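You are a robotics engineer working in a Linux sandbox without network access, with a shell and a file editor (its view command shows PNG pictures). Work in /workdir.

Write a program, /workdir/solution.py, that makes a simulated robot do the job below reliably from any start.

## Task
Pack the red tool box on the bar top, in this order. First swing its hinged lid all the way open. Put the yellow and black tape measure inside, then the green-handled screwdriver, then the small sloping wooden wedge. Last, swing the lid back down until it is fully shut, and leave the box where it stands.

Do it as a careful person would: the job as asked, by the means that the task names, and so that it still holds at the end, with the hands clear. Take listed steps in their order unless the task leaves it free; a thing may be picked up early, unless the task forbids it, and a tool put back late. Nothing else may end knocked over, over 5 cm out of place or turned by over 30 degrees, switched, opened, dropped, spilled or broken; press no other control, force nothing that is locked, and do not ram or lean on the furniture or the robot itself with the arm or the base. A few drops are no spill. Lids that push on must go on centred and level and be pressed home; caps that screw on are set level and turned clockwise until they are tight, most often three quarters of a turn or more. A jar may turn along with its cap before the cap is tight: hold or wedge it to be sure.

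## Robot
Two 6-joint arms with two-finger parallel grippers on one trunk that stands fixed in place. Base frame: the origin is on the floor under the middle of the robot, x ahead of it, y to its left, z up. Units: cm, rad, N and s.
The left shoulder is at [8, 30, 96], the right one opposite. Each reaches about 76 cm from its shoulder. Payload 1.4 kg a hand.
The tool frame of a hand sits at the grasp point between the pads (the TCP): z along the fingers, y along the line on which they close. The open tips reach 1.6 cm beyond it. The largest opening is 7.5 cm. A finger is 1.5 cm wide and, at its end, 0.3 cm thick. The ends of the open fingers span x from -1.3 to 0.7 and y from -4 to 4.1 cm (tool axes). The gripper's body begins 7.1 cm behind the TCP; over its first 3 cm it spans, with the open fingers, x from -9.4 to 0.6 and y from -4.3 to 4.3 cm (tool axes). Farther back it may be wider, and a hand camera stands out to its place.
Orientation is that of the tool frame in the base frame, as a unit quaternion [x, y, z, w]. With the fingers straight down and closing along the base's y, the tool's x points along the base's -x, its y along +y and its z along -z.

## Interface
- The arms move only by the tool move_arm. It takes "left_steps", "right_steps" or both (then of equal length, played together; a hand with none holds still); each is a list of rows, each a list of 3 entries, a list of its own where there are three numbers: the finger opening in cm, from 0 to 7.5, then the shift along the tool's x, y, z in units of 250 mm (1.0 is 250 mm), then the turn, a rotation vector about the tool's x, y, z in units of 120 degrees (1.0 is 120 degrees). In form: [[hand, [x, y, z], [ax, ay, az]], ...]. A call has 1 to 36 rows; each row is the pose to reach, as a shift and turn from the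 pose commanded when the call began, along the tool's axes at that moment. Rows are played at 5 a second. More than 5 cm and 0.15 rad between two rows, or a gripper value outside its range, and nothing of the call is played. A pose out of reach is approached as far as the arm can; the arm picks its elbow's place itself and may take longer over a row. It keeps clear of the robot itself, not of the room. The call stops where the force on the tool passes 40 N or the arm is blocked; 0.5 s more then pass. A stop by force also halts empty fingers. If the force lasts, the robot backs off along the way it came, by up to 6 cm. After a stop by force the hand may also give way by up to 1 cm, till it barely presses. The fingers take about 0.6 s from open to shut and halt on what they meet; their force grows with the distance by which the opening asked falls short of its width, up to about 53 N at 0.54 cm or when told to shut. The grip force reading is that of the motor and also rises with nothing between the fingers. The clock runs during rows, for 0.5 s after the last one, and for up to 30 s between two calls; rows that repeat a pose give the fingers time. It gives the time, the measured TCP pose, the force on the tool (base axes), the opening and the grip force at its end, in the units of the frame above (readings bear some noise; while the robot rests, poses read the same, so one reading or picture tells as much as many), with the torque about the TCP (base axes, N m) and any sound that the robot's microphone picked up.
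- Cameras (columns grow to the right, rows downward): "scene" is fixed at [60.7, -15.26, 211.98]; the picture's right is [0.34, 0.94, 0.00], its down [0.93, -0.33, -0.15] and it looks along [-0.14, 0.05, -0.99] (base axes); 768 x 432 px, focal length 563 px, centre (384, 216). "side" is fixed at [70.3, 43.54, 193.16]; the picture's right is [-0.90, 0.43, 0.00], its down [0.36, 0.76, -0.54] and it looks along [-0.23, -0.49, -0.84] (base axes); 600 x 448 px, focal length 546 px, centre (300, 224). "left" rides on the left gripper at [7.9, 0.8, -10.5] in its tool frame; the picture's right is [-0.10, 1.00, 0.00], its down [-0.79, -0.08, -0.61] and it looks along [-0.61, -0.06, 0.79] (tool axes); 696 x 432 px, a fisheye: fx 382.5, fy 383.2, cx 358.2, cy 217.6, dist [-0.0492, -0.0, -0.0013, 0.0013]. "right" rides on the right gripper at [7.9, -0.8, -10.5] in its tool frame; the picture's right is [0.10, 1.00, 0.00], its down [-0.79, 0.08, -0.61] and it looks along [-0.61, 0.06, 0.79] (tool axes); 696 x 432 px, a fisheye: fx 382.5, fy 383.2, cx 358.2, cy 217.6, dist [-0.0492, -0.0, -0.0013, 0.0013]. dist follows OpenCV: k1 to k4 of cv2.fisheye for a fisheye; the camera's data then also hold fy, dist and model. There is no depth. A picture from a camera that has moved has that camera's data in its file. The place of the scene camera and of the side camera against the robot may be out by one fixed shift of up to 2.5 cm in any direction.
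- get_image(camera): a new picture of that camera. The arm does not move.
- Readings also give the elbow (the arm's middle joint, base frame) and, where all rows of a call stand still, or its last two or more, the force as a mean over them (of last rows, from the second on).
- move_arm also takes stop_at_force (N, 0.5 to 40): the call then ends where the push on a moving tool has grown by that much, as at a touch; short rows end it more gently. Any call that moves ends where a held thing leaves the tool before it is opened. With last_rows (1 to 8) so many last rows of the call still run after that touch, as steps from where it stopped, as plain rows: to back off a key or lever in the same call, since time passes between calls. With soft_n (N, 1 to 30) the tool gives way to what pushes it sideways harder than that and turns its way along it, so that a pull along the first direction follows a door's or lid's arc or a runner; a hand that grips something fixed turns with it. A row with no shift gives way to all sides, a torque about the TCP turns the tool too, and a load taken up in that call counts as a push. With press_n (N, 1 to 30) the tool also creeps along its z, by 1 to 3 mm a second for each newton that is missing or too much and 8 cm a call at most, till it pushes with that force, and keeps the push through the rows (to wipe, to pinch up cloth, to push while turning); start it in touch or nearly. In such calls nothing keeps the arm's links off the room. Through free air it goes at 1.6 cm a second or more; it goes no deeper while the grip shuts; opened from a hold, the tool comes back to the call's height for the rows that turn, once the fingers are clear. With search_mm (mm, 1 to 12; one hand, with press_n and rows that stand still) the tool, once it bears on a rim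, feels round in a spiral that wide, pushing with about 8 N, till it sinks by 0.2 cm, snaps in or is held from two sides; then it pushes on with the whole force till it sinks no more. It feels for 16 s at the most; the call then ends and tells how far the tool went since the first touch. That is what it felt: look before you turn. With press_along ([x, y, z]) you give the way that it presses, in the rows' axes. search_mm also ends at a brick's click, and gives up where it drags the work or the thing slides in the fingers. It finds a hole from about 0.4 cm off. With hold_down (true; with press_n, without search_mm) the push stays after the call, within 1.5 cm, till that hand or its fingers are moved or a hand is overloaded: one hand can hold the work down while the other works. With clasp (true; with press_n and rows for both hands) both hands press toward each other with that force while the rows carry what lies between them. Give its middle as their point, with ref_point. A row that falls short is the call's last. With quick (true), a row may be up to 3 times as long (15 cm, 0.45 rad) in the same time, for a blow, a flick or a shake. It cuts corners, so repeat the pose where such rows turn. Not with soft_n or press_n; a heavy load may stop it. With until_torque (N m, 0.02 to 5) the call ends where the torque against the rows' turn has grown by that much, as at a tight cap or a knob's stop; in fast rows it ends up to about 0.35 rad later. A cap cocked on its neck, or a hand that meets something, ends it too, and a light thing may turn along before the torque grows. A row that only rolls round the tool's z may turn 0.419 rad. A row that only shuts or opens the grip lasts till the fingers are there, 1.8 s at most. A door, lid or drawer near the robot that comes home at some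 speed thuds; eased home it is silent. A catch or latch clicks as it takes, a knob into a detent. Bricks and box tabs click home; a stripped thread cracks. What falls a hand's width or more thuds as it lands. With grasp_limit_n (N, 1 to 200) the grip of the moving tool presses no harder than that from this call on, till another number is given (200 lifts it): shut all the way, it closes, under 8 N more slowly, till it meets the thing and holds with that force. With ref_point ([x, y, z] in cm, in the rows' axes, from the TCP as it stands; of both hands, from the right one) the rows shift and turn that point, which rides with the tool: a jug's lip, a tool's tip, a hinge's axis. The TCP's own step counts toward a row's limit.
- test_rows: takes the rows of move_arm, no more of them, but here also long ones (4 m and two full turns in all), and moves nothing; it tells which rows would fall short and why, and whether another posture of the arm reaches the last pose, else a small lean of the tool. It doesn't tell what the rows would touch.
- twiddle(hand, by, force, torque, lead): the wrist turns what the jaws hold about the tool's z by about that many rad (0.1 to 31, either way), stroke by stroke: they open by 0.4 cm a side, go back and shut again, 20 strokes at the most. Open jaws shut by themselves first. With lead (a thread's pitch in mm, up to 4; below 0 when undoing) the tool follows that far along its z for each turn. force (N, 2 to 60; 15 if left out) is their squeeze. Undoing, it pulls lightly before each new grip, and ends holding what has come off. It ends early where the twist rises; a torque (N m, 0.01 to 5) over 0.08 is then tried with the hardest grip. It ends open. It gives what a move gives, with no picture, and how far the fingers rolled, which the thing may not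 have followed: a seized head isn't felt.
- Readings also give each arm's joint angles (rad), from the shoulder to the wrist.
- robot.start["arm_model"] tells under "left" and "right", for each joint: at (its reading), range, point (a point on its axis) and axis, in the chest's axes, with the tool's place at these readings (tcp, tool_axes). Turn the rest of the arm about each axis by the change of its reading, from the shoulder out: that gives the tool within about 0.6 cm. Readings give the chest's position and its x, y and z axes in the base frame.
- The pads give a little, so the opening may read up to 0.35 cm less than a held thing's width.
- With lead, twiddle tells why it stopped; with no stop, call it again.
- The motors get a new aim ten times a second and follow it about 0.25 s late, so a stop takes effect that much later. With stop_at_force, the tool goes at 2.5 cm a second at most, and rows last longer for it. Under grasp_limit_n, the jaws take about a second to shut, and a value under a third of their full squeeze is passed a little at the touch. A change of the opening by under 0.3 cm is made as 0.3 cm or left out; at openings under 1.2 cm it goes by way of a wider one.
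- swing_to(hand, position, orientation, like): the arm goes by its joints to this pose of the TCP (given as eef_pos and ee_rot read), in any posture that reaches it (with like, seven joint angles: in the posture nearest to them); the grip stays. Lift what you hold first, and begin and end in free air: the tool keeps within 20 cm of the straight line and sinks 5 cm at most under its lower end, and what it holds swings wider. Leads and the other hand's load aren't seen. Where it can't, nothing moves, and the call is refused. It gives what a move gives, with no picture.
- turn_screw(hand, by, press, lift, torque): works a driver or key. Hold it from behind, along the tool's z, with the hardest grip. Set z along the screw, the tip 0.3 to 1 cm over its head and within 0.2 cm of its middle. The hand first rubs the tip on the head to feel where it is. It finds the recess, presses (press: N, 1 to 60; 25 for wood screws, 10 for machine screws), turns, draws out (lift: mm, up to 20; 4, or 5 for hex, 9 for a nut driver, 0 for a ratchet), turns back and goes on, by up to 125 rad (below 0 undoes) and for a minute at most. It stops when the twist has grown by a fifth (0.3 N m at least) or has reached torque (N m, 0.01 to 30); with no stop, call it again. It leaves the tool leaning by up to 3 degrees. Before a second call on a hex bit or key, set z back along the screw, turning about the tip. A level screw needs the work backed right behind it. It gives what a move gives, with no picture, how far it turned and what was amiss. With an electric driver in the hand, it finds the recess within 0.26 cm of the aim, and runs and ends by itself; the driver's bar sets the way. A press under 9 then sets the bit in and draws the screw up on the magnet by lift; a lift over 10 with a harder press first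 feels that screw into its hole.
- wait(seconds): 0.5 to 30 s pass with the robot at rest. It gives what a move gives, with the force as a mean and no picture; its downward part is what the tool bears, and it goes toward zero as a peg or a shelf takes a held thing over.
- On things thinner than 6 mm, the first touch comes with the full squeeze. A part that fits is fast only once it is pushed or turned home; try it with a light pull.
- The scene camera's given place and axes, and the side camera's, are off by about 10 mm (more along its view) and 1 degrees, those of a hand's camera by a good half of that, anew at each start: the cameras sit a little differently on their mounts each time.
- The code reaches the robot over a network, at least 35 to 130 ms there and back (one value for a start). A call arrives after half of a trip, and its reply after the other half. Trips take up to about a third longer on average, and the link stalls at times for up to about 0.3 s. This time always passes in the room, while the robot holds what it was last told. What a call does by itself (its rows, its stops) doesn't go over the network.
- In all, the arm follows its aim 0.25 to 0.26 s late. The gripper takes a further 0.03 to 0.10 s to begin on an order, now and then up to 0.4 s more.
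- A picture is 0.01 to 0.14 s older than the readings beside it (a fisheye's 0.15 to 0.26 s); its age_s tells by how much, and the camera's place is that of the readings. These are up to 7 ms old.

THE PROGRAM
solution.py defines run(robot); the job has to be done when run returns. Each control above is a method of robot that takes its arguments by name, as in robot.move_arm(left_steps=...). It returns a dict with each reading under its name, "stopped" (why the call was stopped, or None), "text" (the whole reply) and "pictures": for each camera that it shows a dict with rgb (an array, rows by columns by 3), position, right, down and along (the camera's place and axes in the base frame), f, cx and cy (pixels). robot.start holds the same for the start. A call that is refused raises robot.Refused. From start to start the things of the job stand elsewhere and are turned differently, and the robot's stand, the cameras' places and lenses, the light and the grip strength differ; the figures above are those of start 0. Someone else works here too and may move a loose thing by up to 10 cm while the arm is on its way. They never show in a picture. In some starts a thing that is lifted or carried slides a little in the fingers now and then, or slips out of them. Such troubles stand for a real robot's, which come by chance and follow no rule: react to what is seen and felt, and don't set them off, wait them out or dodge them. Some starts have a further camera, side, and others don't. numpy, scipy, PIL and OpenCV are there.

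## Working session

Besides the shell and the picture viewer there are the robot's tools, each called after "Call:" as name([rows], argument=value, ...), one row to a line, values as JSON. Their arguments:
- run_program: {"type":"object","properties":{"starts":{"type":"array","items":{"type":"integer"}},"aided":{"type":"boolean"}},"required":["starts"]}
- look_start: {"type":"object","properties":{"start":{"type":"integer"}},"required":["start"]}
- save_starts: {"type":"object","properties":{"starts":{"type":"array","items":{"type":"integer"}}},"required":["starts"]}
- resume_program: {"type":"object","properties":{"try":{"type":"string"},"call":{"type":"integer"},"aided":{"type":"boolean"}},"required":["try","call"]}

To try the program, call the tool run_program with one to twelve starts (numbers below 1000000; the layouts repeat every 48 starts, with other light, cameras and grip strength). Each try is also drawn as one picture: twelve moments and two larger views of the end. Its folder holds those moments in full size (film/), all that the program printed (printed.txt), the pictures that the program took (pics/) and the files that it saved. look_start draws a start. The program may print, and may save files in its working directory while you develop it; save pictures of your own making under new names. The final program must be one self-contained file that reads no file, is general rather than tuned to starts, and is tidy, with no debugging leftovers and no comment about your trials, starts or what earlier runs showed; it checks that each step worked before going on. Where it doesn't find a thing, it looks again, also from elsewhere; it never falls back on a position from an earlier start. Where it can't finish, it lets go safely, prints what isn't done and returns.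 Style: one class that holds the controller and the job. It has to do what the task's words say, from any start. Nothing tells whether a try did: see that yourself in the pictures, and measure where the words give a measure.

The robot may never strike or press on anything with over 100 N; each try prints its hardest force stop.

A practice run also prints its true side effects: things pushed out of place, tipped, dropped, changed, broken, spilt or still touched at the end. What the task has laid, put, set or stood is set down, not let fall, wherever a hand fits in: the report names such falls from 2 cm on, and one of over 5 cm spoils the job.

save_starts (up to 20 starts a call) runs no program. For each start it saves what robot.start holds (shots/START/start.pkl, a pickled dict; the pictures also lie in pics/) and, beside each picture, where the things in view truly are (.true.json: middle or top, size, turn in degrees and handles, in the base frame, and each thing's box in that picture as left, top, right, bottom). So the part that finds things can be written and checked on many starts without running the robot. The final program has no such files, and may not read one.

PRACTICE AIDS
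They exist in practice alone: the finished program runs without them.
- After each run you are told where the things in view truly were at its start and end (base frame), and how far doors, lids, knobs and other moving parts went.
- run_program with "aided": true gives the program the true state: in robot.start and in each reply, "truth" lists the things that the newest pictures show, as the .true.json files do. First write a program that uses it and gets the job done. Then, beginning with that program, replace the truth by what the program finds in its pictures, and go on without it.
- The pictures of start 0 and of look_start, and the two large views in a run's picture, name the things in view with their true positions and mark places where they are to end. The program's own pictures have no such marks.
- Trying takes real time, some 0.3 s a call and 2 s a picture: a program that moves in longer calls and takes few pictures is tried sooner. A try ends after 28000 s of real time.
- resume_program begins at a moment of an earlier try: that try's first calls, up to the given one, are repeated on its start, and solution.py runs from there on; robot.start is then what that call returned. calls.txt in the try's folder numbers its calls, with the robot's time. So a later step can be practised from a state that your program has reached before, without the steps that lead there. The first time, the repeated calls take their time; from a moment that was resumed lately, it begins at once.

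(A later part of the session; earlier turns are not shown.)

```bash
cd /workdir && cat src/b_model.py src/c_motion.py
```

```text
# ---------------------------------------------------------------- the box and the things


def rounded(length, width, radius, height):
    """Points round a rectangle of these half sizes with round corners."""
    arc = np.linspace(0, np.pi / 2, 5)
    corner = np.c_[length - radius * (1 - np.cos(arc)), width - radius * (1 - np.sin(arc)), np.full(5, height)]
    return np.vstack([corner * signs for signs in grid((1, -1), (1, -1), (1,))])


def turned(count, *rings):
    """Points on circles about the z axis, each given as radius and height."""
    arc = np.linspace(0, 2 * np.pi, count, endpoint=False)
    return np.array([(radius * np.cos(a), radius * np.sin(a), height) for radius, height in rings for a in arc])


def beads(points, radius):
    return np.c_[points, np.full(len(points), radius)]


TOP = 89.5                       # height of the bar top
FLOOR = 0.4                      # of the box's floor over it
RIM = 12.4
HINGE = np.array([0, -10.6, RIM])
AJAR, FULLY_OPEN = 16, 105       # degrees; when it is ajar, one hand passes the lid to the other
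LID_MOMENT, LID_BALANCE = 100, 67    # N cm of its weight about the hinge at most, and degrees at which it has none
LID = solid(np.vstack([rounded(20.3, 10.45, 1.65, 12.6)] + [
    rounded(20.3 - inset, 10.45 - inset, 1.65 - 0.6 * inset, 16.87 + 1.22 * np.sin(arc))
    for arc in np.linspace(0, np.pi / 2, 5) for inset in [0.29 + 1.76 * (1 - np.cos(arc))]]))
BODY = solid(np.vstack([rounded(20.25, 10.43, 1.6, RIM), rounded(19.56, 9.85, 1.6, 0.35), rounded(19.16, 9.45, 1.2, 0)]))
PLAIN_GRASPS = grid(range(-55, 56, 11), (0, 1), (0,), (0,), (0,))
CUBE = solid(grid((-1, 1), (-1, 1), (-1, 1)))
MOUTH = solid(grid((-19, 19), (-9, 9), (RIM - 0.1, RIM)))
WALLS = [((0, 10.2, 6.2), (20.3, 0.7, 6.2)), ((0, -10, 6.2), (20.3, 0.5, 6.2)),
         ((19.7, 0, 6.2), (0.6, 10.4, 6.2)), ((-19.7, 0, 6.2), (0.6, 10.4, 6.2))]
LID_BLOCKS = [((0, 0.2, 15.3), (20.3, 10.7, 2.8)), ((0, 0, 19.6), (7.5, 1.5, 1.8))]
FINGER = [solid([(0.7, 0, 1.6), (0.7, 0.25, 1.6), (-0.3, 0, 1.6), (0.7, 0.75, -1), (-2, 0, -2), (0.7, 0, -3)]),
          solid([(0.7, 0, -1), (0.7, 0.75, -1), (-2, 0, -2), (0.7, 2.5, -5.2), (0.7, 2.5, -7), (0.7, 0, -7),
                 (-9.4, 0, -6.5), (-9.4, 2, -6.5)])]


def swung(angle):
    """The lid's pose in the box frame when it is open by so many degrees."""
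    return shift(HINGE) @ turn(0, radians(angle)) @ shift(-HINGE)


def new_things():
    """The things to pack, in their order, each about its centre of mass.

    bright and dark: its bodies of its own colour, and black ones; area: the most cm2 of that colour that can show;
    rests: its ways to lie, the usual one first; blocks: its bulk; spare: blocks that the fingers keep off;
    grips: point, leeway along x, closing axis, width, and degrees by which the fingers may be askew."""
    case = np.vstack([turned(16, (radius, -1.55), (radius, 1.55), (radius - 0.6, -2.2), (radius - 0.6, 2.2)) + [x, y, 0]
                      for x, y, radius in ((1.95, 1.02, 2.28), (2.03, -1.39, 2.21), (-2.2, -1.81, 1.84), (-2.39, 1.99, 1.69))])
    tape = Record(name="tape measure", colour="yellow", area=32, pass_mark=0.67, weight=2.0, tippy=(2, 2), corners=case,
                  bright=[solid(turned(24, (3.07, 2.24), (3.07, 2.27))), solid(grid((2.7, 3.08), (-3.6, 3.6), (-1.84, 2.26))),
                          solid(grid((2.7, 3.08), (-3.6, 3.6), (2.07, 2.27))), solid(grid((4.1, 5.3), (0.7, 1.8), (-0.6, 0.6)))],
                  dark=[solid(case), solid(turned(24, (1.92, 2.4), (1.92, 2.44)))],
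                  balls=beads(grid((-2.7, 0, 2.9), (-2.2, 0, 2.2), (-0.8, 0.8)), 1.4),
                  rests=[np.eye(4)] + [turn(axis, way * np.pi / 2) for axis in (0, 1) for way in (1, -1)],
                  grips=[((0, 0, 0.4), 0.4, (0, 1, 0), 7.1, 0), ((0, 0, 0), 1, (0, 0, 1), 4.4, 10)],
                  blocks=[((0.1, 0, 0), (4.1, 3.6, 2.2))], spare=[((4.7, -0.8, 0), (0.6, 2.8, 0.7))])
    handle = turned(12, (1.3, -7.5), (1.3, 0.9), (0.64, 2.55))[:, ::-1]
    driver = Record(name="screwdriver", colour="green", area=26, pass_mark=0.8, weight=0.9, tippy=(0.3, 1), bright=[solid(handle)], dark=[],
                    corners=np.vstack([handle, turned(4, (0.3, 14.5))[:, ::-1]]),
                    balls=np.vstack([beads(grid((-6.3, -4, -1.7, 0.6), (0,), (0,)), 1.3),
                                     beads(grid(np.arange(3.1, 15, 1.85), (0,), (0,)), 0.4)]),
                    rests=[np.eye(4)], grips=[((-2.7, 0, 0), 2.5, (0, 1, 0), 2.6, 20)],
                    blocks=[((-2.5, 0, 0), (5, 1.3, 1.3)), ((8.5, 0, 0), (6, 0.3, 0.3))], spare=[])
    prism = np.array([(x, y, z) for x, z in ((-7.33, -1.67), (3.67, -1.67), (3.67, 3.33)) for y in (-1.8, 1.8)])
    slope = np.arctan2(5, 11)
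    wedge = Record(name="wedge", colour="wood", area=52, pass_mark=0.82, weight=0.6, tippy=(1.5, 1), bright=[solid(prism)], dark=[], corners=prism,
                   balls=beads([(x, y, z) for x, z in ((-6.8, -1.2), (-3.4, -1.2), (0, -1.2), (3.2, -1.2), (3.2, 0.8),
                                                       (3.2, 2.8), (0, 1.2), (-3.4, -0.4)) for y in (-1.3, 1.3)], 0.5),
                   rests=[np.eye(4), turn(0, np.pi / 2), turn(0, -np.pi / 2), turn(1, np.pi + slope), turn(1, np.pi / 2)],
                   grips=[((0.6, 0, 0), 1, (0, 1, 0), 3.6, 16),
                          ((0, 0, 0), 1, (-np.sin(slope / 2), 0, np.cos(slope / 2)), 3.2, 8)],
                   blocks=[((0.9, 0, 0.8), (2.8, 1.8, 2.5)), ((-4.6, 0, -0.5), (2.8, 1.8, 1.2))], spare=[])
    for thing in (tape, driver, wedge):
        thing.pose, thing.packed, thing.spike = None, False, None
    driver.spike = grid(np.linspace(3.5, 13, 12), (0,), (0,))
    return [tape, driver, wedge]


def lowest(pose, thing):
    """The height of a thing's lowest point."""
    return (pose[..., 2, :3] @ thing.corners.T).min(-1) + pose[..., 2, 3]


def apart(thing, first, second):
    """The farthest that a point of a thing goes from one pose to another."""
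    return norm(carry(first, thing.corners) - carry(second, thing.corners), axis=1).max()


def level(pose):
    """The upright pose on the bar top that is nearest to a pose."""
    return shift(*pose[:2, 3], TOP) @ turn(2, np.arctan2(pose[1, 0], pose[0, 0]))


class Packer:
    """Controls both arms and does the job."""

    def __init__(self, robot):
        self.robot = robot
        self.random = np.random.default_rng(0)
        self.left, self.right = self.arms = [self.new_arm("left", -1), self.new_arm("right", 1)]
        self.note(robot.start)
        for arm in self.arms:
            arm.lens = robot.start["pictures"][arm.name]
            arm.mount = arm.stated_mount = inv(self.tool(arm)) @ camera_pose(arm.lens)
        self.box = None
        self.lid = 0.0
        self.things = new_things()
        self.fixed = {name: None for name in robot.start["pictures"] if name not in ("left", "right")}

    @staticmethod
    def new_arm(name, side):
        return Record(name=name, side=side, offsets=np.zeros(6), base=np.zeros(3), opening=WIDE, held=None,
                      force=np.zeros(3), views=[], brightest=0)

    # ------------------------------------------------------------ where the arms are

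    def note(self, reply):
        for arm in self.arms:
            arm.q = np.delete(reply[arm.name + "_joint angles"], 2)
            arm.width = reply[arm.name + "_gripper_width"]

    def links(self, arm, q):
        return [shift(arm.base) @ frame for frame in chain(arm.side, q + arm.offsets)]

    def tool(self, arm, q=None):
        return self.links(arm, arm.q if q is None else q)[3]

    def joints(self, arm, pose):
        return unchain(arm.side, shift(-arm.base) @ pose) - arm.offsets

    @staticmethod
    def slack(arm, q):
        """How far joint angles are from the ends of their ranges; negative if they are beyond."""
        room = np.minimum(q + np.minimum(arm.offsets, 0) - FREE_LOW, FREE_HIGH - q - np.maximum(arm.offsets, 0))
        return room.min(-1)

    def blocks(self, arm):
        """What an arm has to keep clear of, as (name, pose, half sizes)."""
        other = self.right if arm is self.left else self.left
        frames = self.links(other, other.q)
        blocks = [("trunk", shift(-2, 0, 130), (5, 5, 45))]
        for link, balls in arm_balls(other.opening):
            blocks.append(("arm", *bound(frames[link], balls + [0, 0, 0, 1.5])))
        if self.box is not None:
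            blocks += [("box", self.box @ shift(middle), half) for middle, half in WALLS]
            blocks += [("lid", self.box @ swung(self.lid) @ shift(middle), half) for middle, half in LID_BLOCKS]
        for thing in self.things:
            if thing.pose is not None and thing is not arm.held:
                for name, parts in ((thing.name, thing.blocks), ("part of " + thing.name, thing.spare)):
                    blocks += [("packed" if thing.packed else name, thing.pose @ shift(middle), half) for middle, half in parts]
        return blocks

    def room(self, arm, q, opening=None, load=None, touch=(), ignore=()):
        """Clearances at a stack of joint angles: of everything, and of fingertips and load from the top alone.

        load is a thing with its poses in the hand; the fingers may meet the blocks named in touch."""
        frames = self.links(arm, q)
        parts = arm_balls(arm.opening if opening is None else opening)
        if load or arm.held:
            thing, in_hand = load or (arm.held, arm.held.in_hand)
            frames.append(frames[3] @ in_hand)
            parts.append((4, thing.balls))
        starts = np.cumsum([0] + [len(balls) for _, balls in parts])
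        hand, fingers, ends = starts[3], starts[6], starts[7]
        points = np.concatenate([carry(frames[link], balls[:, :3]) for link, balls in parts], 1)
        radii = np.concatenate([balls[:, 3] for _, balls in parts])
        heights = points[..., 2] - radii - TOP
        own = distance(points[:, hand:], frames[0] @ shift(0, 0, 8), (4, 4.5, 20)) - radii[hand:]
        clear = np.minimum(heights[:, :ends].min(1), own.min(1))
        middles, spans = points.mean(0), radii + norm(points - points.mean(0), axis=-1).max(0)
        for name, pose, half in self.blocks(arm):
            near = (distance(middles, pose, half) - spans < 6) & (name not in ignore)
            near[fingers:] &= name not in touch
            if near.any():
                gaps = (distance(points[:, near], pose, half) - radii[near]).min(1)
                clear = np.minimum(clear, 1 + 2 * gaps if name == "packed" else gaps)
        return np.minimum(clear, 6), heights[:, ends:].min(1)

    # ------------------------------------------------------------ moving

    def restart(self, arm):
        """Makes the pose where the arm is its commanded one, so that rows count from a known pose."""
        pose = chain(arm.side, np.clip(arm.q, LOWEST + 0.02, HIGHEST - 0.02))[3]
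        try:
            self.note(self.robot.swing_to(hand=arm.name, position=pose[:3, 3].tolist(),
                                          orientation=Rotation.from_matrix(pose[:3, :3]).as_quat().tolist(),
                                          like=np.insert(arm.q, 2, 0).tolist()))
        except self.robot.Refused:
            pass
        arm.sent, arm.goal, arm.command = pose, arm.q, unchain(arm.side, pose)
        arm.bias, arm.way = np.zeros(6), np.zeros(6)

    def play(self, arm, path, pace=4.0, forces=None, rest=1):
        """Moves through a list of joint angles, by at most pace cm a row; tells whether nothing stopped it.

        The commands lead the angles by the joints' friction, by the sag learned so far, and by their give under
        the forces that the TCP is to bear; the last of these forces is kept up afterwards."""
        path = np.atleast_2d(path)
        forces = np.broadcast_to(arm.force if forces is None else forces, (len(path), 3))
        places = self.tool(arm, path[:, None] + 1e-4 * np.eye(7)[:, 1:])[..., :3, 3]
        loads = np.einsum("njk,nk->nj", places[:, 1:] - places[:, :1], forces) / 1e-4 / STIFFNESS
        arm.force = forces[-1]
        leads = []
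        for before, after in zip(np.vstack([arm.goal, path[:-1]]), path):
            arm.way = np.where(abs(after - before) > 1e-3, np.sign(after - before), arm.way)
            leads.append(FRICTION * arm.way)
        commands = np.vstack([arm.command, np.clip(path + leads + arm.bias + loads, LOWEST + 0.01, HIGHEST - 0.01)])
        commands[:, 2] = np.maximum(commands[:, 2], 0.35)
        fine = np.vstack([commands[0]] + [np.linspace(a, b, 2 + int(abs(b - a).max() / 0.03))[1:]
                                          for a, b in zip(commands, commands[1:])])
        poses = chain(arm.side, fine)[3]
        steps = untwist(inv(poses[:-1]) @ poses[1:])
        efforts = np.r_[0, np.cumsum(np.max([norm(steps[:, :3], axis=1) / pace + 1e-9,
                                             norm(steps[:, 3:], axis=1) / min(0.135, 0.05 * pace),
                                             abs(np.diff(fine, axis=0)).max(1) / 0.15], 0))]
        count = int(np.ceil(efforts[-1]))
        speeds = np.minimum(1, 0.4 * np.minimum(np.arange(count + 2) + 1, count + 2 - np.arange(count + 2)))
        marks = np.cumsum(speeds if count > 1 else [1.0])
        rows = np.stack([np.interp(marks / marks[-1] * efforts[-1], efforts, joint) for joint in fine.T], -1)
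        poses = chain(arm.side, np.vstack([rows] + [rows[-1]] * rest))[3]
        for chunk in np.array_split(poses, int(np.ceil(len(poses) / 36))):
            steps = untwist(inv(arm.sent) @ chunk)
            reply = self.robot.move_arm(**{arm.name + "_steps": [
                [float(arm.opening), (step[:3] / 25).tolist(), (step[3:] / radians(120)).tolist()] for step in steps]})
            self.note(reply)
            arm.sent = chunk[-1]
            if reply["stopped"] or any("out of reach" in key for key in reply):
                self.restart(arm)
                return False
        arm.goal, arm.command = path[-1], commands[-1]
        return True

    def settle(self, arm, within=0.2, tries=5):
        """Corrects the command until the TCP is within so many cm (along each tool axis) of its goal."""
        for _ in range(tries):
            miss = untwist(inv(self.tool(arm)) @ self.tool(arm, arm.goal))
            if (abs(miss[:3]) < within).all() and norm(miss[3:]) < 0.03:
                return True
            error = arm.goal - arm.q
            error[abs(error) < [0.0012, 0.002, 0.002, 0.003, 0.003, 0.005]] = 0
            arm.bias = np.clip(arm.bias + np.where(error * arm.way < 0, 0.4, 0.9) * error, -MOST_BIAS, MOST_BIAS)
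            arm.way = np.where(error == 0, arm.way, np.sign(error))
            if not self.play(arm, arm.goal, rest=0):
                break
        return False

    def grip(self, arm, opening, gently=False):
        for step in np.linspace(min(arm.width, WIDE), opening, 3)[1:] if gently else [opening]:
            arm.opening = step
            self.play(arm, arm.goal, rest=3)

    def line(self, arm, first, last):
        """Joint angles along the straight way between two poses, or None if the arm can't follow it."""
        step = untwist(inv(first) @ last)
        q = self.joints(arm, between(first, last, 1 + int(norm(step[:3]) + 12 * norm(step[3:]))))
        return q if self.slack(arm, q).min() > -0.04 else None

    def slide(self, arm, pose, pace=1.5, forces=None):
        path = self.line(arm, self.tool(arm, arm.goal), pose)
        return path is not None and self.play(arm, path, pace, forces)

    def shaft(self, arm, pose, rise, opening, touch=()):
        """Joint angles that lead from a pose up by so many cm, at first in the fingers' plane; or None."""
        shares = np.linspace(0, 1, 11)[:, None]

        def ways(values):
            bends = (values[:, None, :6] * shares + values[:, None, 6:] * shares ** 2).reshape(-1, 6)
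            bends[:, 2] = np.tile(rise * shares[:, 0], len(values))
            return shift(pose[:3, 3]) @ twist(bends) @ shift(-pose[:3, 3]) @ pose

        def rate(values):
            poses = ways(values)
            q = self.joints(arm, poses)
            clear, heights = self.room(arm, q, opening, touch=touch)
            aside = untwist(inv(pose) @ poses).reshape(len(values), -1, 6)[:, int(np.ceil(25 / rise))]
            costs = self.tightness(self.slack(arm, q), clear, heights - min(heights[0], 0)).reshape(len(values), -1)
            return costs.mean(1) + costs.max(1) + norm(aside * [0.1, 2, 0, 6, 1, 6], axis=1) + 0.1 * norm(values / spread, axis=1)

        spread = np.tile([2, 2, 1, 0.1, 0.1, 0.1], 2) * rise / 8
        samples = spread * self.random.normal(size=(300, 12)) * np.linspace(0, 1.5, 300)[:, None]
        q = self.joints(arm, ways(climb(self.random, rate, samples, 0.6 * spread, 14, 4)[0][:1]))
        clear = self.room(arm, q, opening, touch=touch)[0]
        return q if self.slack(arm, q).min() > -0.03 and clear.min() > min(0.6, clear[0] - 0.2) else None

    @staticmethod
    def tightness(slack, clear, heights):
        """A cost for having little to spare in the joints' ranges and in room; it soars where they fail."""
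        return (5 * short(slack, 0.12) + 0.4 * short(clear, 2.8) ** 2
                + 150 * short(slack, 0.02) + 10 * short(clear, 1) + 10 * short(heights, -0.3))

    def route(self, arm, goal, margin=3.5):
        """A smooth way to the goal's joint angles that keeps clear of everything, or None.

        What is held stays low and over the bar top."""
        def curve(knots, count):
            t = np.linspace(0, 1, count)[:, None]
            return ([1, 4, 6, 4, 1] * t ** np.arange(5) * (1 - t) ** np.arange(4, -1, -1)) @ knots

        def rate(paths):
            flat = paths.reshape(-1, 6)
            clear = np.minimum(*self.room(arm, flat)).reshape(paths.shape[:2])
            places = self.tool(arm, flat)[:, :3, 3].reshape(len(paths), -1, 3)
            strides = norm(np.diff(places, axis=1), axis=-1) + 10 * norm(np.diff(paths, axis=1), axis=-1)
            strain = np.maximum(margin - clear, 0) ** 2 + 100 * np.maximum(-self.slack(arm, paths), 0)
            if arm.held:
                strain += np.maximum(self.edge() + 5 - places[..., 0], 0) + 0.03 * (places[..., 2] - TOP)
            return (strides * (1 + strain[:, 1:] + strain[:, :-1])).sum(1), clear.min(1)

        straight = np.linspace(arm.goal, goal, 5)
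        needed = min(2.0, 0.7 * rate(straight[None, [0, 4]])[1][0])
        if not arm.held and rate(curve(straight, 40)[None])[1][0] > min(margin, needed / 0.71 + 2 * (needed == 2)):
            return curve(straight, 40)
        for boldness in (0.25, 0.5, 0.8):
            best, mean, spread = straight, straight, boldness * np.array([0, 1, 1, 1, 0])[:, None] * np.ones(6)
            for _ in range(14):
                knots = np.concatenate([[best], mean + spread * self.random.normal(size=(60, 5, 6))])
                elite = knots[np.argsort(rate(curve(knots, 20))[0])[:8]]
                best, mean, spread = elite[0], elite.mean(0), 0.5 * spread + 0.5 * elite.std(0)
            path = curve(best, 80)
            if rate(path[None])[1][0] > needed and self.slack(arm, path[8:-8]).min() > -0.045:
                return path
        return None

    def travel(self, arm, goal, margin=3.5):
        path = self.route(arm, goal, margin) if self.slack(arm, goal) > -0.04 else None
        return path is not None and self.play(arm, path, 2.5 if arm.held else 4.0, rest=2)

    def park(self, arm):
        """Draws the arm back to its side, from where its camera overlooks that part of the top."""
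        goal = self.joints(arm, shift(29, -35 * arm.side, 111) @ aim(0, 27))
        if abs(goal - arm.goal).max() > 0.1:
            self.travel(arm, goal)
            arm.bias = np.zeros(6)
        if arm.opening < WIDE:
            self.grip(arm, WIDE)

    def edge(self):
        """The top reaches at least as near to the robot as the box that stands on it."""
        return carry(self.box, BODY.corners)[:, 0].min()

    def viewpoints(self, arm, points, reach, margin=3.5, steep=20):
        """Joint angles from which the hand's camera sees points from about that far, with their merits."""
        count = 4000
        middle = points.mean(0)
        bearing = np.degrees(np.arctan2(middle[1] + 30 * arm.side, middle[0] - 6))
        heading, dip, roll = self.random.uniform([bearing - 60, steep, -80], [bearing + 60, 85, 80], (count, 3)).T
        cameras = (shift(middle) @ aim(heading, 90 - dip, roll + 90) @ turn(0, -0.25)
                   @ shift(self.random.uniform(0.8, 1.25, (count, 1)) * reach * [0, np.sin(0.25), -np.cos(0.25)]))
        q = self.joints(arm, cameras @ inv(arm.mount))
        possible = self.slack(arm, q) > 0.05
        if possible.any():
            possible[possible] = np.minimum(*self.room(arm, q[possible])) > margin
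        q, cameras = q[possible], cameras[possible]
        return q, cameras, ~sample(swell(self.blind(arm), 12), project(arm.lens, carry(inv(cameras), points)))

    def blind(self, arm):
        """The pixels of a hand's camera that show nothing of the room: fingers, gripper and borders."""
        mask = np.ones(arm.lens["rgb"].shape[:2], bool)
        mask[3:-70, 3:-3] = False
        mask |= rays(arm.lens, np.indices(mask.shape)[::-1].transpose(1, 2, 0))[..., 2] < np.cos(1.0)
        for way in (1, -1):
            for part in FINGER:
                mask |= paint(arm.lens, part, inv(arm.mount) @ np.diag([1.0, way, 1, 1]) @ shift(0, arm.width / 2, 0))
        return mask
```

```bash
cd /workdir && cat src/a2_fit.py src/a3_colour.py src/d_see.py
```

```text
def outline(picture, mask, hidden, most=200):
    """Rays along a mask's border, each set on the sharpest change of colour, and the outward normals there."""
    contours = cv2.findContours(mask.astype("u1"), cv2.RETR_LIST, cv2.CHAIN_APPROX_NONE)[0]
    pixels = np.vstack([np.zeros((0, 2), int)] + [contour[:, 0] for contour in contours if len(contour) > 12])
    pixels = pixels[~hidden[pixels[:, 1], pixels[:, 0]]]
    pixels = pixels[::1 + len(pixels) // most]
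    if not len(pixels):
        return Record(rays=np.zeros((0, 3)), normals=np.zeros((0, 3)), focal=picture["f"])
    slopes = np.gradient(cv2.GaussianBlur(mask.astype("f4"), (0, 0), 1.6))
    out = -unit(np.stack([slope[pixels[:, 1], pixels[:, 0]] for slope in slopes[::-1]], -1))
    steps = np.arange(-2.5, 3.6, 0.5)
    probes = (pixels[:, None] + out[:, None] * steps[:, None]).astype("f4")
    profiles = cv2.remap(cv2.GaussianBlur(picture["rgb"].astype("f4"), (0, 0), 0.7), probes, None, cv2.INTER_LINEAR)
    change = norm(profiles[:, 2:] - profiles[:, :-2], axis=-1)
    change = np.maximum(change - 0.6 * change.max(1, keepdims=True), 0) + 1e-9
    pixels = pixels + out * (change @ steps[1:-1] / change.sum(1))[:, None]
    directions = rays(picture, pixels)
    normals = unit(np.cross(rays(picture, pixels + out[:, ::-1] * [-1, 1]), directions))
    return Record(rays=directions, normals=normals, focal=picture["f"])


def graze(body, pose, border):
    """By how many pixels a border's rays pass outside a body, the points they pass and the normals there."""
    ends = carry(pose, rim(body, pose))
    if not len(ends):
        return np.full(len(border.rays), 1e3), border.rays, border.normals
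    planes = unit(np.cross(ends[:, 0], ends[:, 1]))
    planes *= -np.sign(planes @ carry(pose, body.corners.mean(0)))[:, None]
    gaps = np.where(border.normals @ planes.T > 0.6, border.rays @ planes.T, -1)
    planes, (first, last) = planes[gaps.argmax(1)], ends[gaps.argmax(1)].transpose(1, 0, 2)
    along = np.cross(border.rays, planes)
    share = (first * along).sum(1) / (((first - last) * along).sum(1) + 1e-12)
    points = first + np.clip(share, 0, 1)[:, None] * (last - first)
    beyond = np.maximum(abs((unit(points) * along).sum(1)) - 0.02, 0)
    return np.copysign(np.hypot(gaps.max(1), beyond), gaps.max(1)) * border.focal, points, planes


def misfit(bodies, pose, border):
    """The same for whichever of several bodies each ray passes most closely."""
    gaps, points, planes = map(np.array, zip(*[graze(body, pose, border) for body in bodies]))
    nearest = abs(gaps).argmin(0), np.arange(len(border.rays))
    return gaps[nearest], points[nearest], planes[nearest]


def fit(place, spread, parts, coarse, rounds=14, start=None):
    """Parameters that lay bodies on borders, and how firmly the borders fix them.

    parts holds (bodies, border); place gives their poses in the camera's frame for a stack of parameters.
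    spread is the parameters' likely size, and coarse the misfit in pixels that is likely at first."""
    values = np.zeros(len(spread)) if start is None else np.array(start)
    nudges = 1e-4 * np.vstack([np.zeros(len(spread)), np.eye(len(spread))])
    prior = np.diag(np.power(spread, -2.0))
    for scale in np.maximum(np.geomspace(coarse, 0.8, rounds), 1.5):
        firmness, pull = 0 * prior, prior @ values
        for (bodies, border), poses in zip(parts, place(values + nudges)):
            gaps, points, planes = misfit(bodies, poses[0], border)
            moves = (carry(poses[1:] @ inv(poses[0]), points) - points) / 1e-4
            slopes = -(moves * planes).sum(-1) / norm(points, axis=1) * border.focal
            weighed = slopes * (0.25 / scale ** 2 / (1 + (gaps / scale) ** 2) ** 2)
            firmness, pull = firmness + weighed @ slopes.T, pull + weighed @ gaps
        values = values - np.linalg.solve(firmness + prior, pull)
    return values, firmness


def agreement(parts, poses, within=2.0):
    """The share of the borders' rays that graze their bodies."""
    gaps = np.concatenate([misfit(bodies, pose, border)[0] for (bodies, border), pose in zip(parts, poses)])
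    return (abs(gaps) < within).sum() / (len(gaps) + 5)


def blobs(mask, smallest):
    """The connected parts of a mask that have at least so many pixels, the largest first."""
    count, labels, stats, _ = cv2.connectedComponentsWithStats(mask.astype("u1"))
    order = sorted(range(1, count), key=lambda k: -stats[k, 4])
    return [labels == k for k in order[:8] if stats[k, 4] >= smallest]


def filled(mask):
    """A mask without its holes."""
    contours = cv2.findContours(mask.astype("u1"), cv2.RETR_EXTERNAL, cv2.CHAIN_APPROX_SIMPLE)[0]
    return cv2.drawContours(np.zeros(mask.shape, "u1"), contours, -1, 1, cv2.FILLED) > 0


def fingertips(grey, expected):
    """The pixels of the two fingertips' inner corners near where they are expected; nan where one isn't clear."""
    found = np.full((2, 2), np.nan)
    for k, (column, row) in enumerate(expected.astype(int)):
        window = cv2.resize(grey[row - 45:row + 60, column - 45:column + 45], None, fx=4, fy=4)
        dark, light = np.percentile(window[-60:], 10), np.percentile(window[:240], 60)
        labels = cv2.connectedComponents((window < (dark + light) / 2).astype("u1"))[1]
        finger = labels == 1 + np.bincount(labels[-1], minlength=2)[1:].argmax()
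        top = finger.any(1).argmax()
        widths = finger[top + 24:top + 80].sum(1)
        if light - dark > 60 and 4 < top < 330 and 15 < widths.min() and widths.max() < 130:
            rows = finger[top + 24:top + 64]
            inner = rows.argmax(1) if column == int(expected[:, 0].max()) else 360 - rows[:, ::-1].argmax(1)
            found[k] = column - 45.5 + inner.mean() / 4, row - 45.5 + top / 4
    return found


def colours(picture):
    """Masks of the colours that tell the things apart, judged against the picture's pale parts."""
    image = cv2.GaussianBlur(picture["rgb"].astype("f4"), (0, 0), 0.7)
    sample = image[::4, ::4].reshape(-1, 3)
    pale = np.median(np.vstack([sample[sample.min(1) > np.maximum(0.75 * sample.max(1), 130)], [[210] * 3] * 200]), 0)
    red, green, blue = (image / pale).transpose(2, 0, 1)
    total = red + green + 0.2
    lid = red - green - 1.5 * np.maximum(green - blue, 0) - 0.5 * np.maximum(blue - green - 0.07, 0) > 0.12 * total
    return Record(lid=lid, dark=(np.maximum(red, green) < 0.42) & ~lid,
                  green=green - np.maximum(red, blue) > 0.09 * total,
                  yellow=(green - blue > 0.2 * total) & (abs(red - green) < 0.27 * (green - blue)),
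                  wood=(red - blue > 0.105 * total) & (red - green > 0.22 * (green - blue)) & ~lid & (red > 0.25))


    # ------------------------------------------------------------ seeing

    def look(self, arm):
        return self.view(self.robot.get_image(camera=arm.name)["pictures"][arm.name], arm)

    def view(self, picture, arm=None, camera=None, q=None):
        """A picture with its colours, its camera's pose and the pixels that show nothing of the room."""
        view = Record(picture=picture, arm=arm, masks=colours(picture), hidden=np.ones(picture["rgb"].shape[:2], bool),
                      camera=camera_pose(picture) if camera is None else camera, box_parts=None)
        view.hidden[4:-4, 4:-4] = False
        if arm:
            view.q = arm.q if q is None else q
            view.camera, view.hidden = self.tool(arm, view.q) @ arm.mount, swell(self.blind(arm), 7)
            if arm.width > WIDE - 0.05 and not arm.held:
                grey = cv2.GaussianBlur(picture["rgb"].astype("f4").mean(2), (0, 0), 0.8)
                arm.brightest = np.maximum(arm.brightest, grey)
        return view

    def fixed_views(self):
        for name, camera in self.fixed.items():
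            yield self.view(self.robot.get_image(camera=name)["pictures"][name], camera=camera)

    @staticmethod
    def spot(view, mask, height):
        """Where the ray through the middle of a mask comes down to a height."""
        ray = view.camera[:3, :3] @ rays(view.picture, np.argwhere(mask).mean(0)[::-1])
        return view.camera[:3, 3] + ray * (height - view.camera[2, 3]) / min(ray[2], -1e-3)

    @staticmethod
    def box_parts(view):
        """The borders of lid and body that a view shows."""
        if view.box_parts is None:
            lid = filled(np.any([np.zeros_like(view.hidden)] + blobs(view.masks.lid, 400), 0))
            dark = opened(view.masks.dark, 5)
            dark = np.any([lid] + [blob for blob in blobs(dark | lid, 400) if (blob & lid).any()], 0)
            view.box_parts = [([LID], outline(view.picture, lid, view.hidden)),
                              ([BODY], outline(view.picture, dark, view.hidden | swell(lid, 4), 400))]
        return view.box_parts

    def match_box(self, view, box, lid, loose, tilt=0.007):
        """Fits box and lid to a view, from a guess that may be off by about loose cm and tilt rad."""
        def place(values):
            body = inv(view.camera) @ box @ twist(values[..., :6])
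            return [body @ swung(lid + values[..., 6]), body]

        parts = self.box_parts(view)
        spread = np.array([loose, loose, 60 * tilt, tilt, tilt, 0.03 * loose, 0.01 if lid == 0 else 5])
        values = fit(place, spread, parts, 15 + 5 * loose, 16)[0]
        poses = place(values)
        sound = len(parts[0][1].rays) > 40 and (abs(values) < 4 * spread).all()
        return Record(box=box @ twist(values[:6]), lid=lid + values[6], score=sound * agreement(parts[:1], poses, 2.5),
                      support=sound * agreement(parts, poses, 2.5) * sum(len(border.rays) for _, border in parts))

    def find_box(self, views):
        """Searches views for the shut box, whose lip is on the side toward the robot; tells whether they agree."""
        guesses = []
        for view in views:
            for blob in blobs(view.masks.lid, 1500)[:1]:
                start = level(shift(self.spot(view, blob, TOP + 15)))
                found = [self.match_box(view, start @ turn(2, yaw), 0, 8, 0.03) for yaw in np.arange(0.2, np.pi, 0.4)]
                guesses += [level(match.box) for match in sorted(found, key=lambda match: -match.support)[:2]]
        most = 0
        for box in guesses:
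            found = [self.match_box(view, box, 0, 2.5, 0.035) for view in views]
            good = [match.box for match in found if match.score > 0.5]
            if len(good) > 1 and sum(match.support for match in found) > most:
                most, self.box = sum(match.support for match in found), level(np.mean(good, 0))
        if most and self.box[0, 1] > 0:
            self.box = self.box @ turn(2, np.pi)
        return most > 0

    def follow_box(self, view, lids=None, loose=0.7):
        """Corrects the box's pose and the lid's angle by a view; tells whether it showed them."""
        best = max((self.match_box(view, level(self.box), lid, loose) for lid in lids or [self.lid]),
                   key=lambda match: match.support)
        if best.score > 0.45:
            self.box, self.lid = best.box, best.lid
        return best.score > 0.45

    def bearing(self, view):
        """A camera's pose in the frame of the shut box, with the root of its firmness; None if it isn't clear."""
        start, parts, found = inv(view.camera) @ self.box, self.box_parts(view), []
        for first, coarse in [(np.zeros(6), 12)] + [(np.r_[0, 0, 0, way, 0], 30) for way in grid((-0.05, 0.05), (-0.05, 0.05))]:
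            values, firmness = fit(lambda values: [twist(values) @ start] * 2, [2, 2, 2, 0.06, 0.06, 0.06], parts, coarse, 20, first)
            pose = twist(values) @ start
            found.append((agreement(parts, [pose] * 2, 1.5), pose, firmness))
        _, pose, firmness = max(found, key=lambda entry: entry[0])
        if agreement(parts[:1], [pose]) < 0.5 or len(parts[0][1].rays) < 50:
            return None
        spread = inv(firmness + np.diag([0.01] * 3 + [10] * 3)) + np.diag([0.07] * 3 + [0.003] * 3) ** 2
        return Record(q=view.q, camera=inv(pose), root=np.linalg.cholesky(inv(spread)).T)

    def calibrate(self):
        """Fits the box's pose and each arm's joint offsets, base shift and camera mount to the views of the box.

        The open fingers stay dark in all of a hand's pictures; their tips show how its camera sits."""
        corners = np.array([[0.55, -WIDE / 2, TIP], [0.55, WIDE / 2, TIP]])
        tips = [fingertips(arm.brightest, project(arm.lens, carry(inv(arm.stated_mount), corners))) for arm in self.arms]
        spread = np.r_[0.02, 0.02, 0.02, 0.04, 0.04, 0.08, 0.8, 0.8, 1.0, [0.5] * 3, [0.013] * 3]
        box = self.box = level(self.box)
        bearings = [list(filter(None, [self.bearing(self.view(view.picture, arm, q=view.q)) for view in arm.views]))
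                    for arm in self.arms]

        def errors(values):
            self.box = shift(*values[:2], 0) @ box @ turn(2, values[2])
            found = [values[:3] / [20, 20, 1]]
            for arm, own, pixels, views in zip(self.arms, values[3:].reshape(2, -1), tips, bearings):
                arm.offsets, arm.base, arm.mount = own[:6], own[6:9], arm.stated_mount @ twist(own[9:])
                found += [own / spread, np.nan_to_num(pixels - project(arm.lens, carry(inv(arm.mount), corners))).ravel() / 0.4]
                if views:
                    cameras = self.tool(arm, np.array([seen.q for seen in views])) @ arm.mount
                    misses = untwist(inv(cameras) @ self.box @ [seen.camera for seen in views])
                    found += [seen.root @ miss for seen, miss in zip(views, misses)]
            return np.concatenate(found)

        errors(least_squares(errors, np.zeros(33), loss="soft_l1", f_scale=2, x_scale=np.r_[1, 1, 0.03, spread, spread]).x)
        return [len(views) for views in bearings]

    def evidence(self, view, thing, blob, far):
        """What a view shows of a thing about a blob of its colour so far away: rays with their colours, and borders."""
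        around = swell(blob, int(5 * view.picture["f"] / far)) & ~view.hidden
        pixels = self.random.permutation(np.argwhere(around))[:6000]
        border = outline(view.picture, blob, view.hidden)
        found = Record(rays=rays(view.picture, pixels[:, ::-1]), bright=blob[tuple(pixels.T)], parts=[(thing.bright, border)])
        found.box = np.max([nearness(CUBE, inv(view.camera) @ pose @ np.diag([*half, 1]), found.rays)
                            for name, pose, half in self.blocks(self.left) if name in ("box", "lid")], 0)
        lines = cv2.morphologyEx(view.picture["rgb"][..., 0], cv2.MORPH_BLACKHAT, np.ones((15, 15))) > 35
        found.lines = np.where(view.hidden | swell(blob, 3), 0, swell(lines, 2) - 0.5)
        if thing.dark:
            around &= ~swell(paint(view.picture, BODY, inv(view.camera) @ self.box), 8)
            whole = ~swell(~swell(view.masks.dark & ~view.hidden | blob, 2), 2)
            whole = np.any([blob] + [part for part in blobs(whole & swell(around, 4), 80) if (part & blob).any()], 0)
            found.plain, found.whole = around[tuple(pixels.T)], whole[tuple(pixels.T)]
            found.parts += [(thing.dark[1:], Record(rays=border.rays, normals=-border.normals, focal=border.focal)),
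                            (thing.dark[:1] + thing.bright[1:], outline(view.picture, whole, swell(~around, 2)))]
        return found

    @staticmethod
    def overlap(thing, poses, found, count=None):
        """How well a thing at a stack of poses in the camera's frame covers its colours on so many rays (0 to 1)."""
        bright, dark = [np.max([nearness(body, poses, found.rays[:count]) for body in bodies], 0) if bodies else 0
                        for bodies in (thing.bright, thing.dark)]
        pairs = [(bright > np.maximum(dark, found.box[:count]), found.bright[:count], 2)]
        if thing.dark:
            pairs.append((bright + dark > 0, found.whole[:count], found.plain[:count]))
        both, either = [sum((join(drawn, seen) * weight).sum(-1) for drawn, seen, weight in pairs)
                        for join in (np.logical_and, np.logical_or)]
        return both / (either + 1)

    def match_thing(self, view, thing, found, pivot, body, samples, spread):
        """Lays a thing on the evidence by moving the pivot in which it has a pose; gives its pose and a score."""
        matches = []
        pivot = inv(view.camera) @ pivot
        for rough in climb(self.random, lambda values: -self.overlap(thing, pivot @ twist(values) @ body, found, 800),
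                           samples, spread * (spread > 0.15), 10, brood=8)[0]:
            frame = pivot @ twist(rough)
            pose = frame @ twist(fit(lambda values: [frame @ twist(values) @ body] * 3, spread, found.parts, 7, 9)[0]) @ body
            shown = paint(view.picture, thing.bright[0], pose, 100)
            shown = (shown[100:-100, 100:-100] & ~view.hidden).sum() / (shown.sum() + 1)
            score = 0.7 * self.overlap(thing, pose, found) + 0.3 * agreement(found.parts[-1:], [pose], 1.5)
            if thing.spike is not None:
                score += 0.2 * sample(found.lines, project(view.picture, carry(pose, thing.spike))).mean()
            matches.append((view.camera @ pose, score - 0.4 * short(shown, 0.9)))
        return max(matches, key=lambda match: match[1])

    def sight(self, view, thing):
        """Corrects the pose of a thing at rest by a view; tells whether it showed.  What is expected passes sooner."""
        mask = getattr(view.masks, thing.colour) & ~view.hidden
        mask = mask if thing.dark else filled(opened(mask, 3))
        middle = thing.bright[0].corners.mean(0)
        best, result = thing.pass_mark, None
        for rest in thing.rests:
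            for blob in blobs(swell(mask, 5 if thing.dark else 1), 80):
                spot = self.spot(view, blob & mask, TOP + carry(rest, middle)[2] - lowest(rest, thing))
                far = norm(spot - view.camera[:3, 3])
                if (0.1 < (blob & mask).sum() * (far / view.picture["f"]) ** 2 / thing.area < 1.7
                        and self.edge() - 5 < spot[0] < 100 and abs(spot[1]) < 90):
                    pose, score = self.match_thing(view, thing, self.evidence(view, thing, blob & mask, far), shift(spot),
                                                   rest @ shift(-middle), np.outer(np.arange(8) * np.pi / 4, np.eye(6)[5]),
                                                   np.array([1.5, 1.5, 0.5, 0.012, 0.012, 0.35]))
                    score -= 0.1 * short(1.2, abs(lowest(pose, thing) - TOP)) + 0.05 * (rest is not thing.rests[0])
                    self.raw = score
                    score += 0.15 * (thing.pose is not None and apart(thing, thing.pose, pose) < 3)
                    if score > best:
                        best, result = score, pose
            if best > thing.pass_mark + 0.03:
                break
        self.score = best
        if result is not None:
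            thing.pose = result
        return result is not None

    def sight_held(self, arm):
        """Corrects how the held thing sits in the fingers; tells whether it is still there."""
        thing, view, tool = arm.held, self.look(arm), self.tool(arm)
        near = swell(paint(view.picture, solid(thing.corners), inv(arm.mount) @ thing.in_hand), 45)
        blob = getattr(view.masks, thing.colour) & near & ~view.hidden
        if blob.sum() > 200:
            pose, self.score = self.match_thing(view, thing, self.evidence(view, thing, blob, 14), tool, thing.in_hand,
                                                np.outer([0, -0.3, 0.3], np.eye(6)[4]), np.array([0.8, 0.14, 0.8, 0.1, 0.3, 0.1]))
            if self.score > thing.pass_mark - 0.2:
                thing.in_hand = inv(tool) @ pose
        return arm.width > 1

    def shows_inside(self, view, thing):
        """Whether a thing's colour shows through the mouth of the box."""
        mask = getattr(view.masks, thing.colour) & ~view.hidden & paint(view.picture, MOUTH, inv(view.camera) @ self.box)
        for blob in blobs(opened(mask, 3), 40)[:1]:
            spot = self.spot(view, blob, TOP + 3)
            return blob.sum() * (norm(spot - view.camera[:3, 3]) / view.picture["f"]) ** 2 > 0.15 * thing.area
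        return False

    def inside(self, pose):
        return bool((abs(carry(inv(self.box), pose[:3, 3])) < [19.5, 10, RIM - 2]).all())
```

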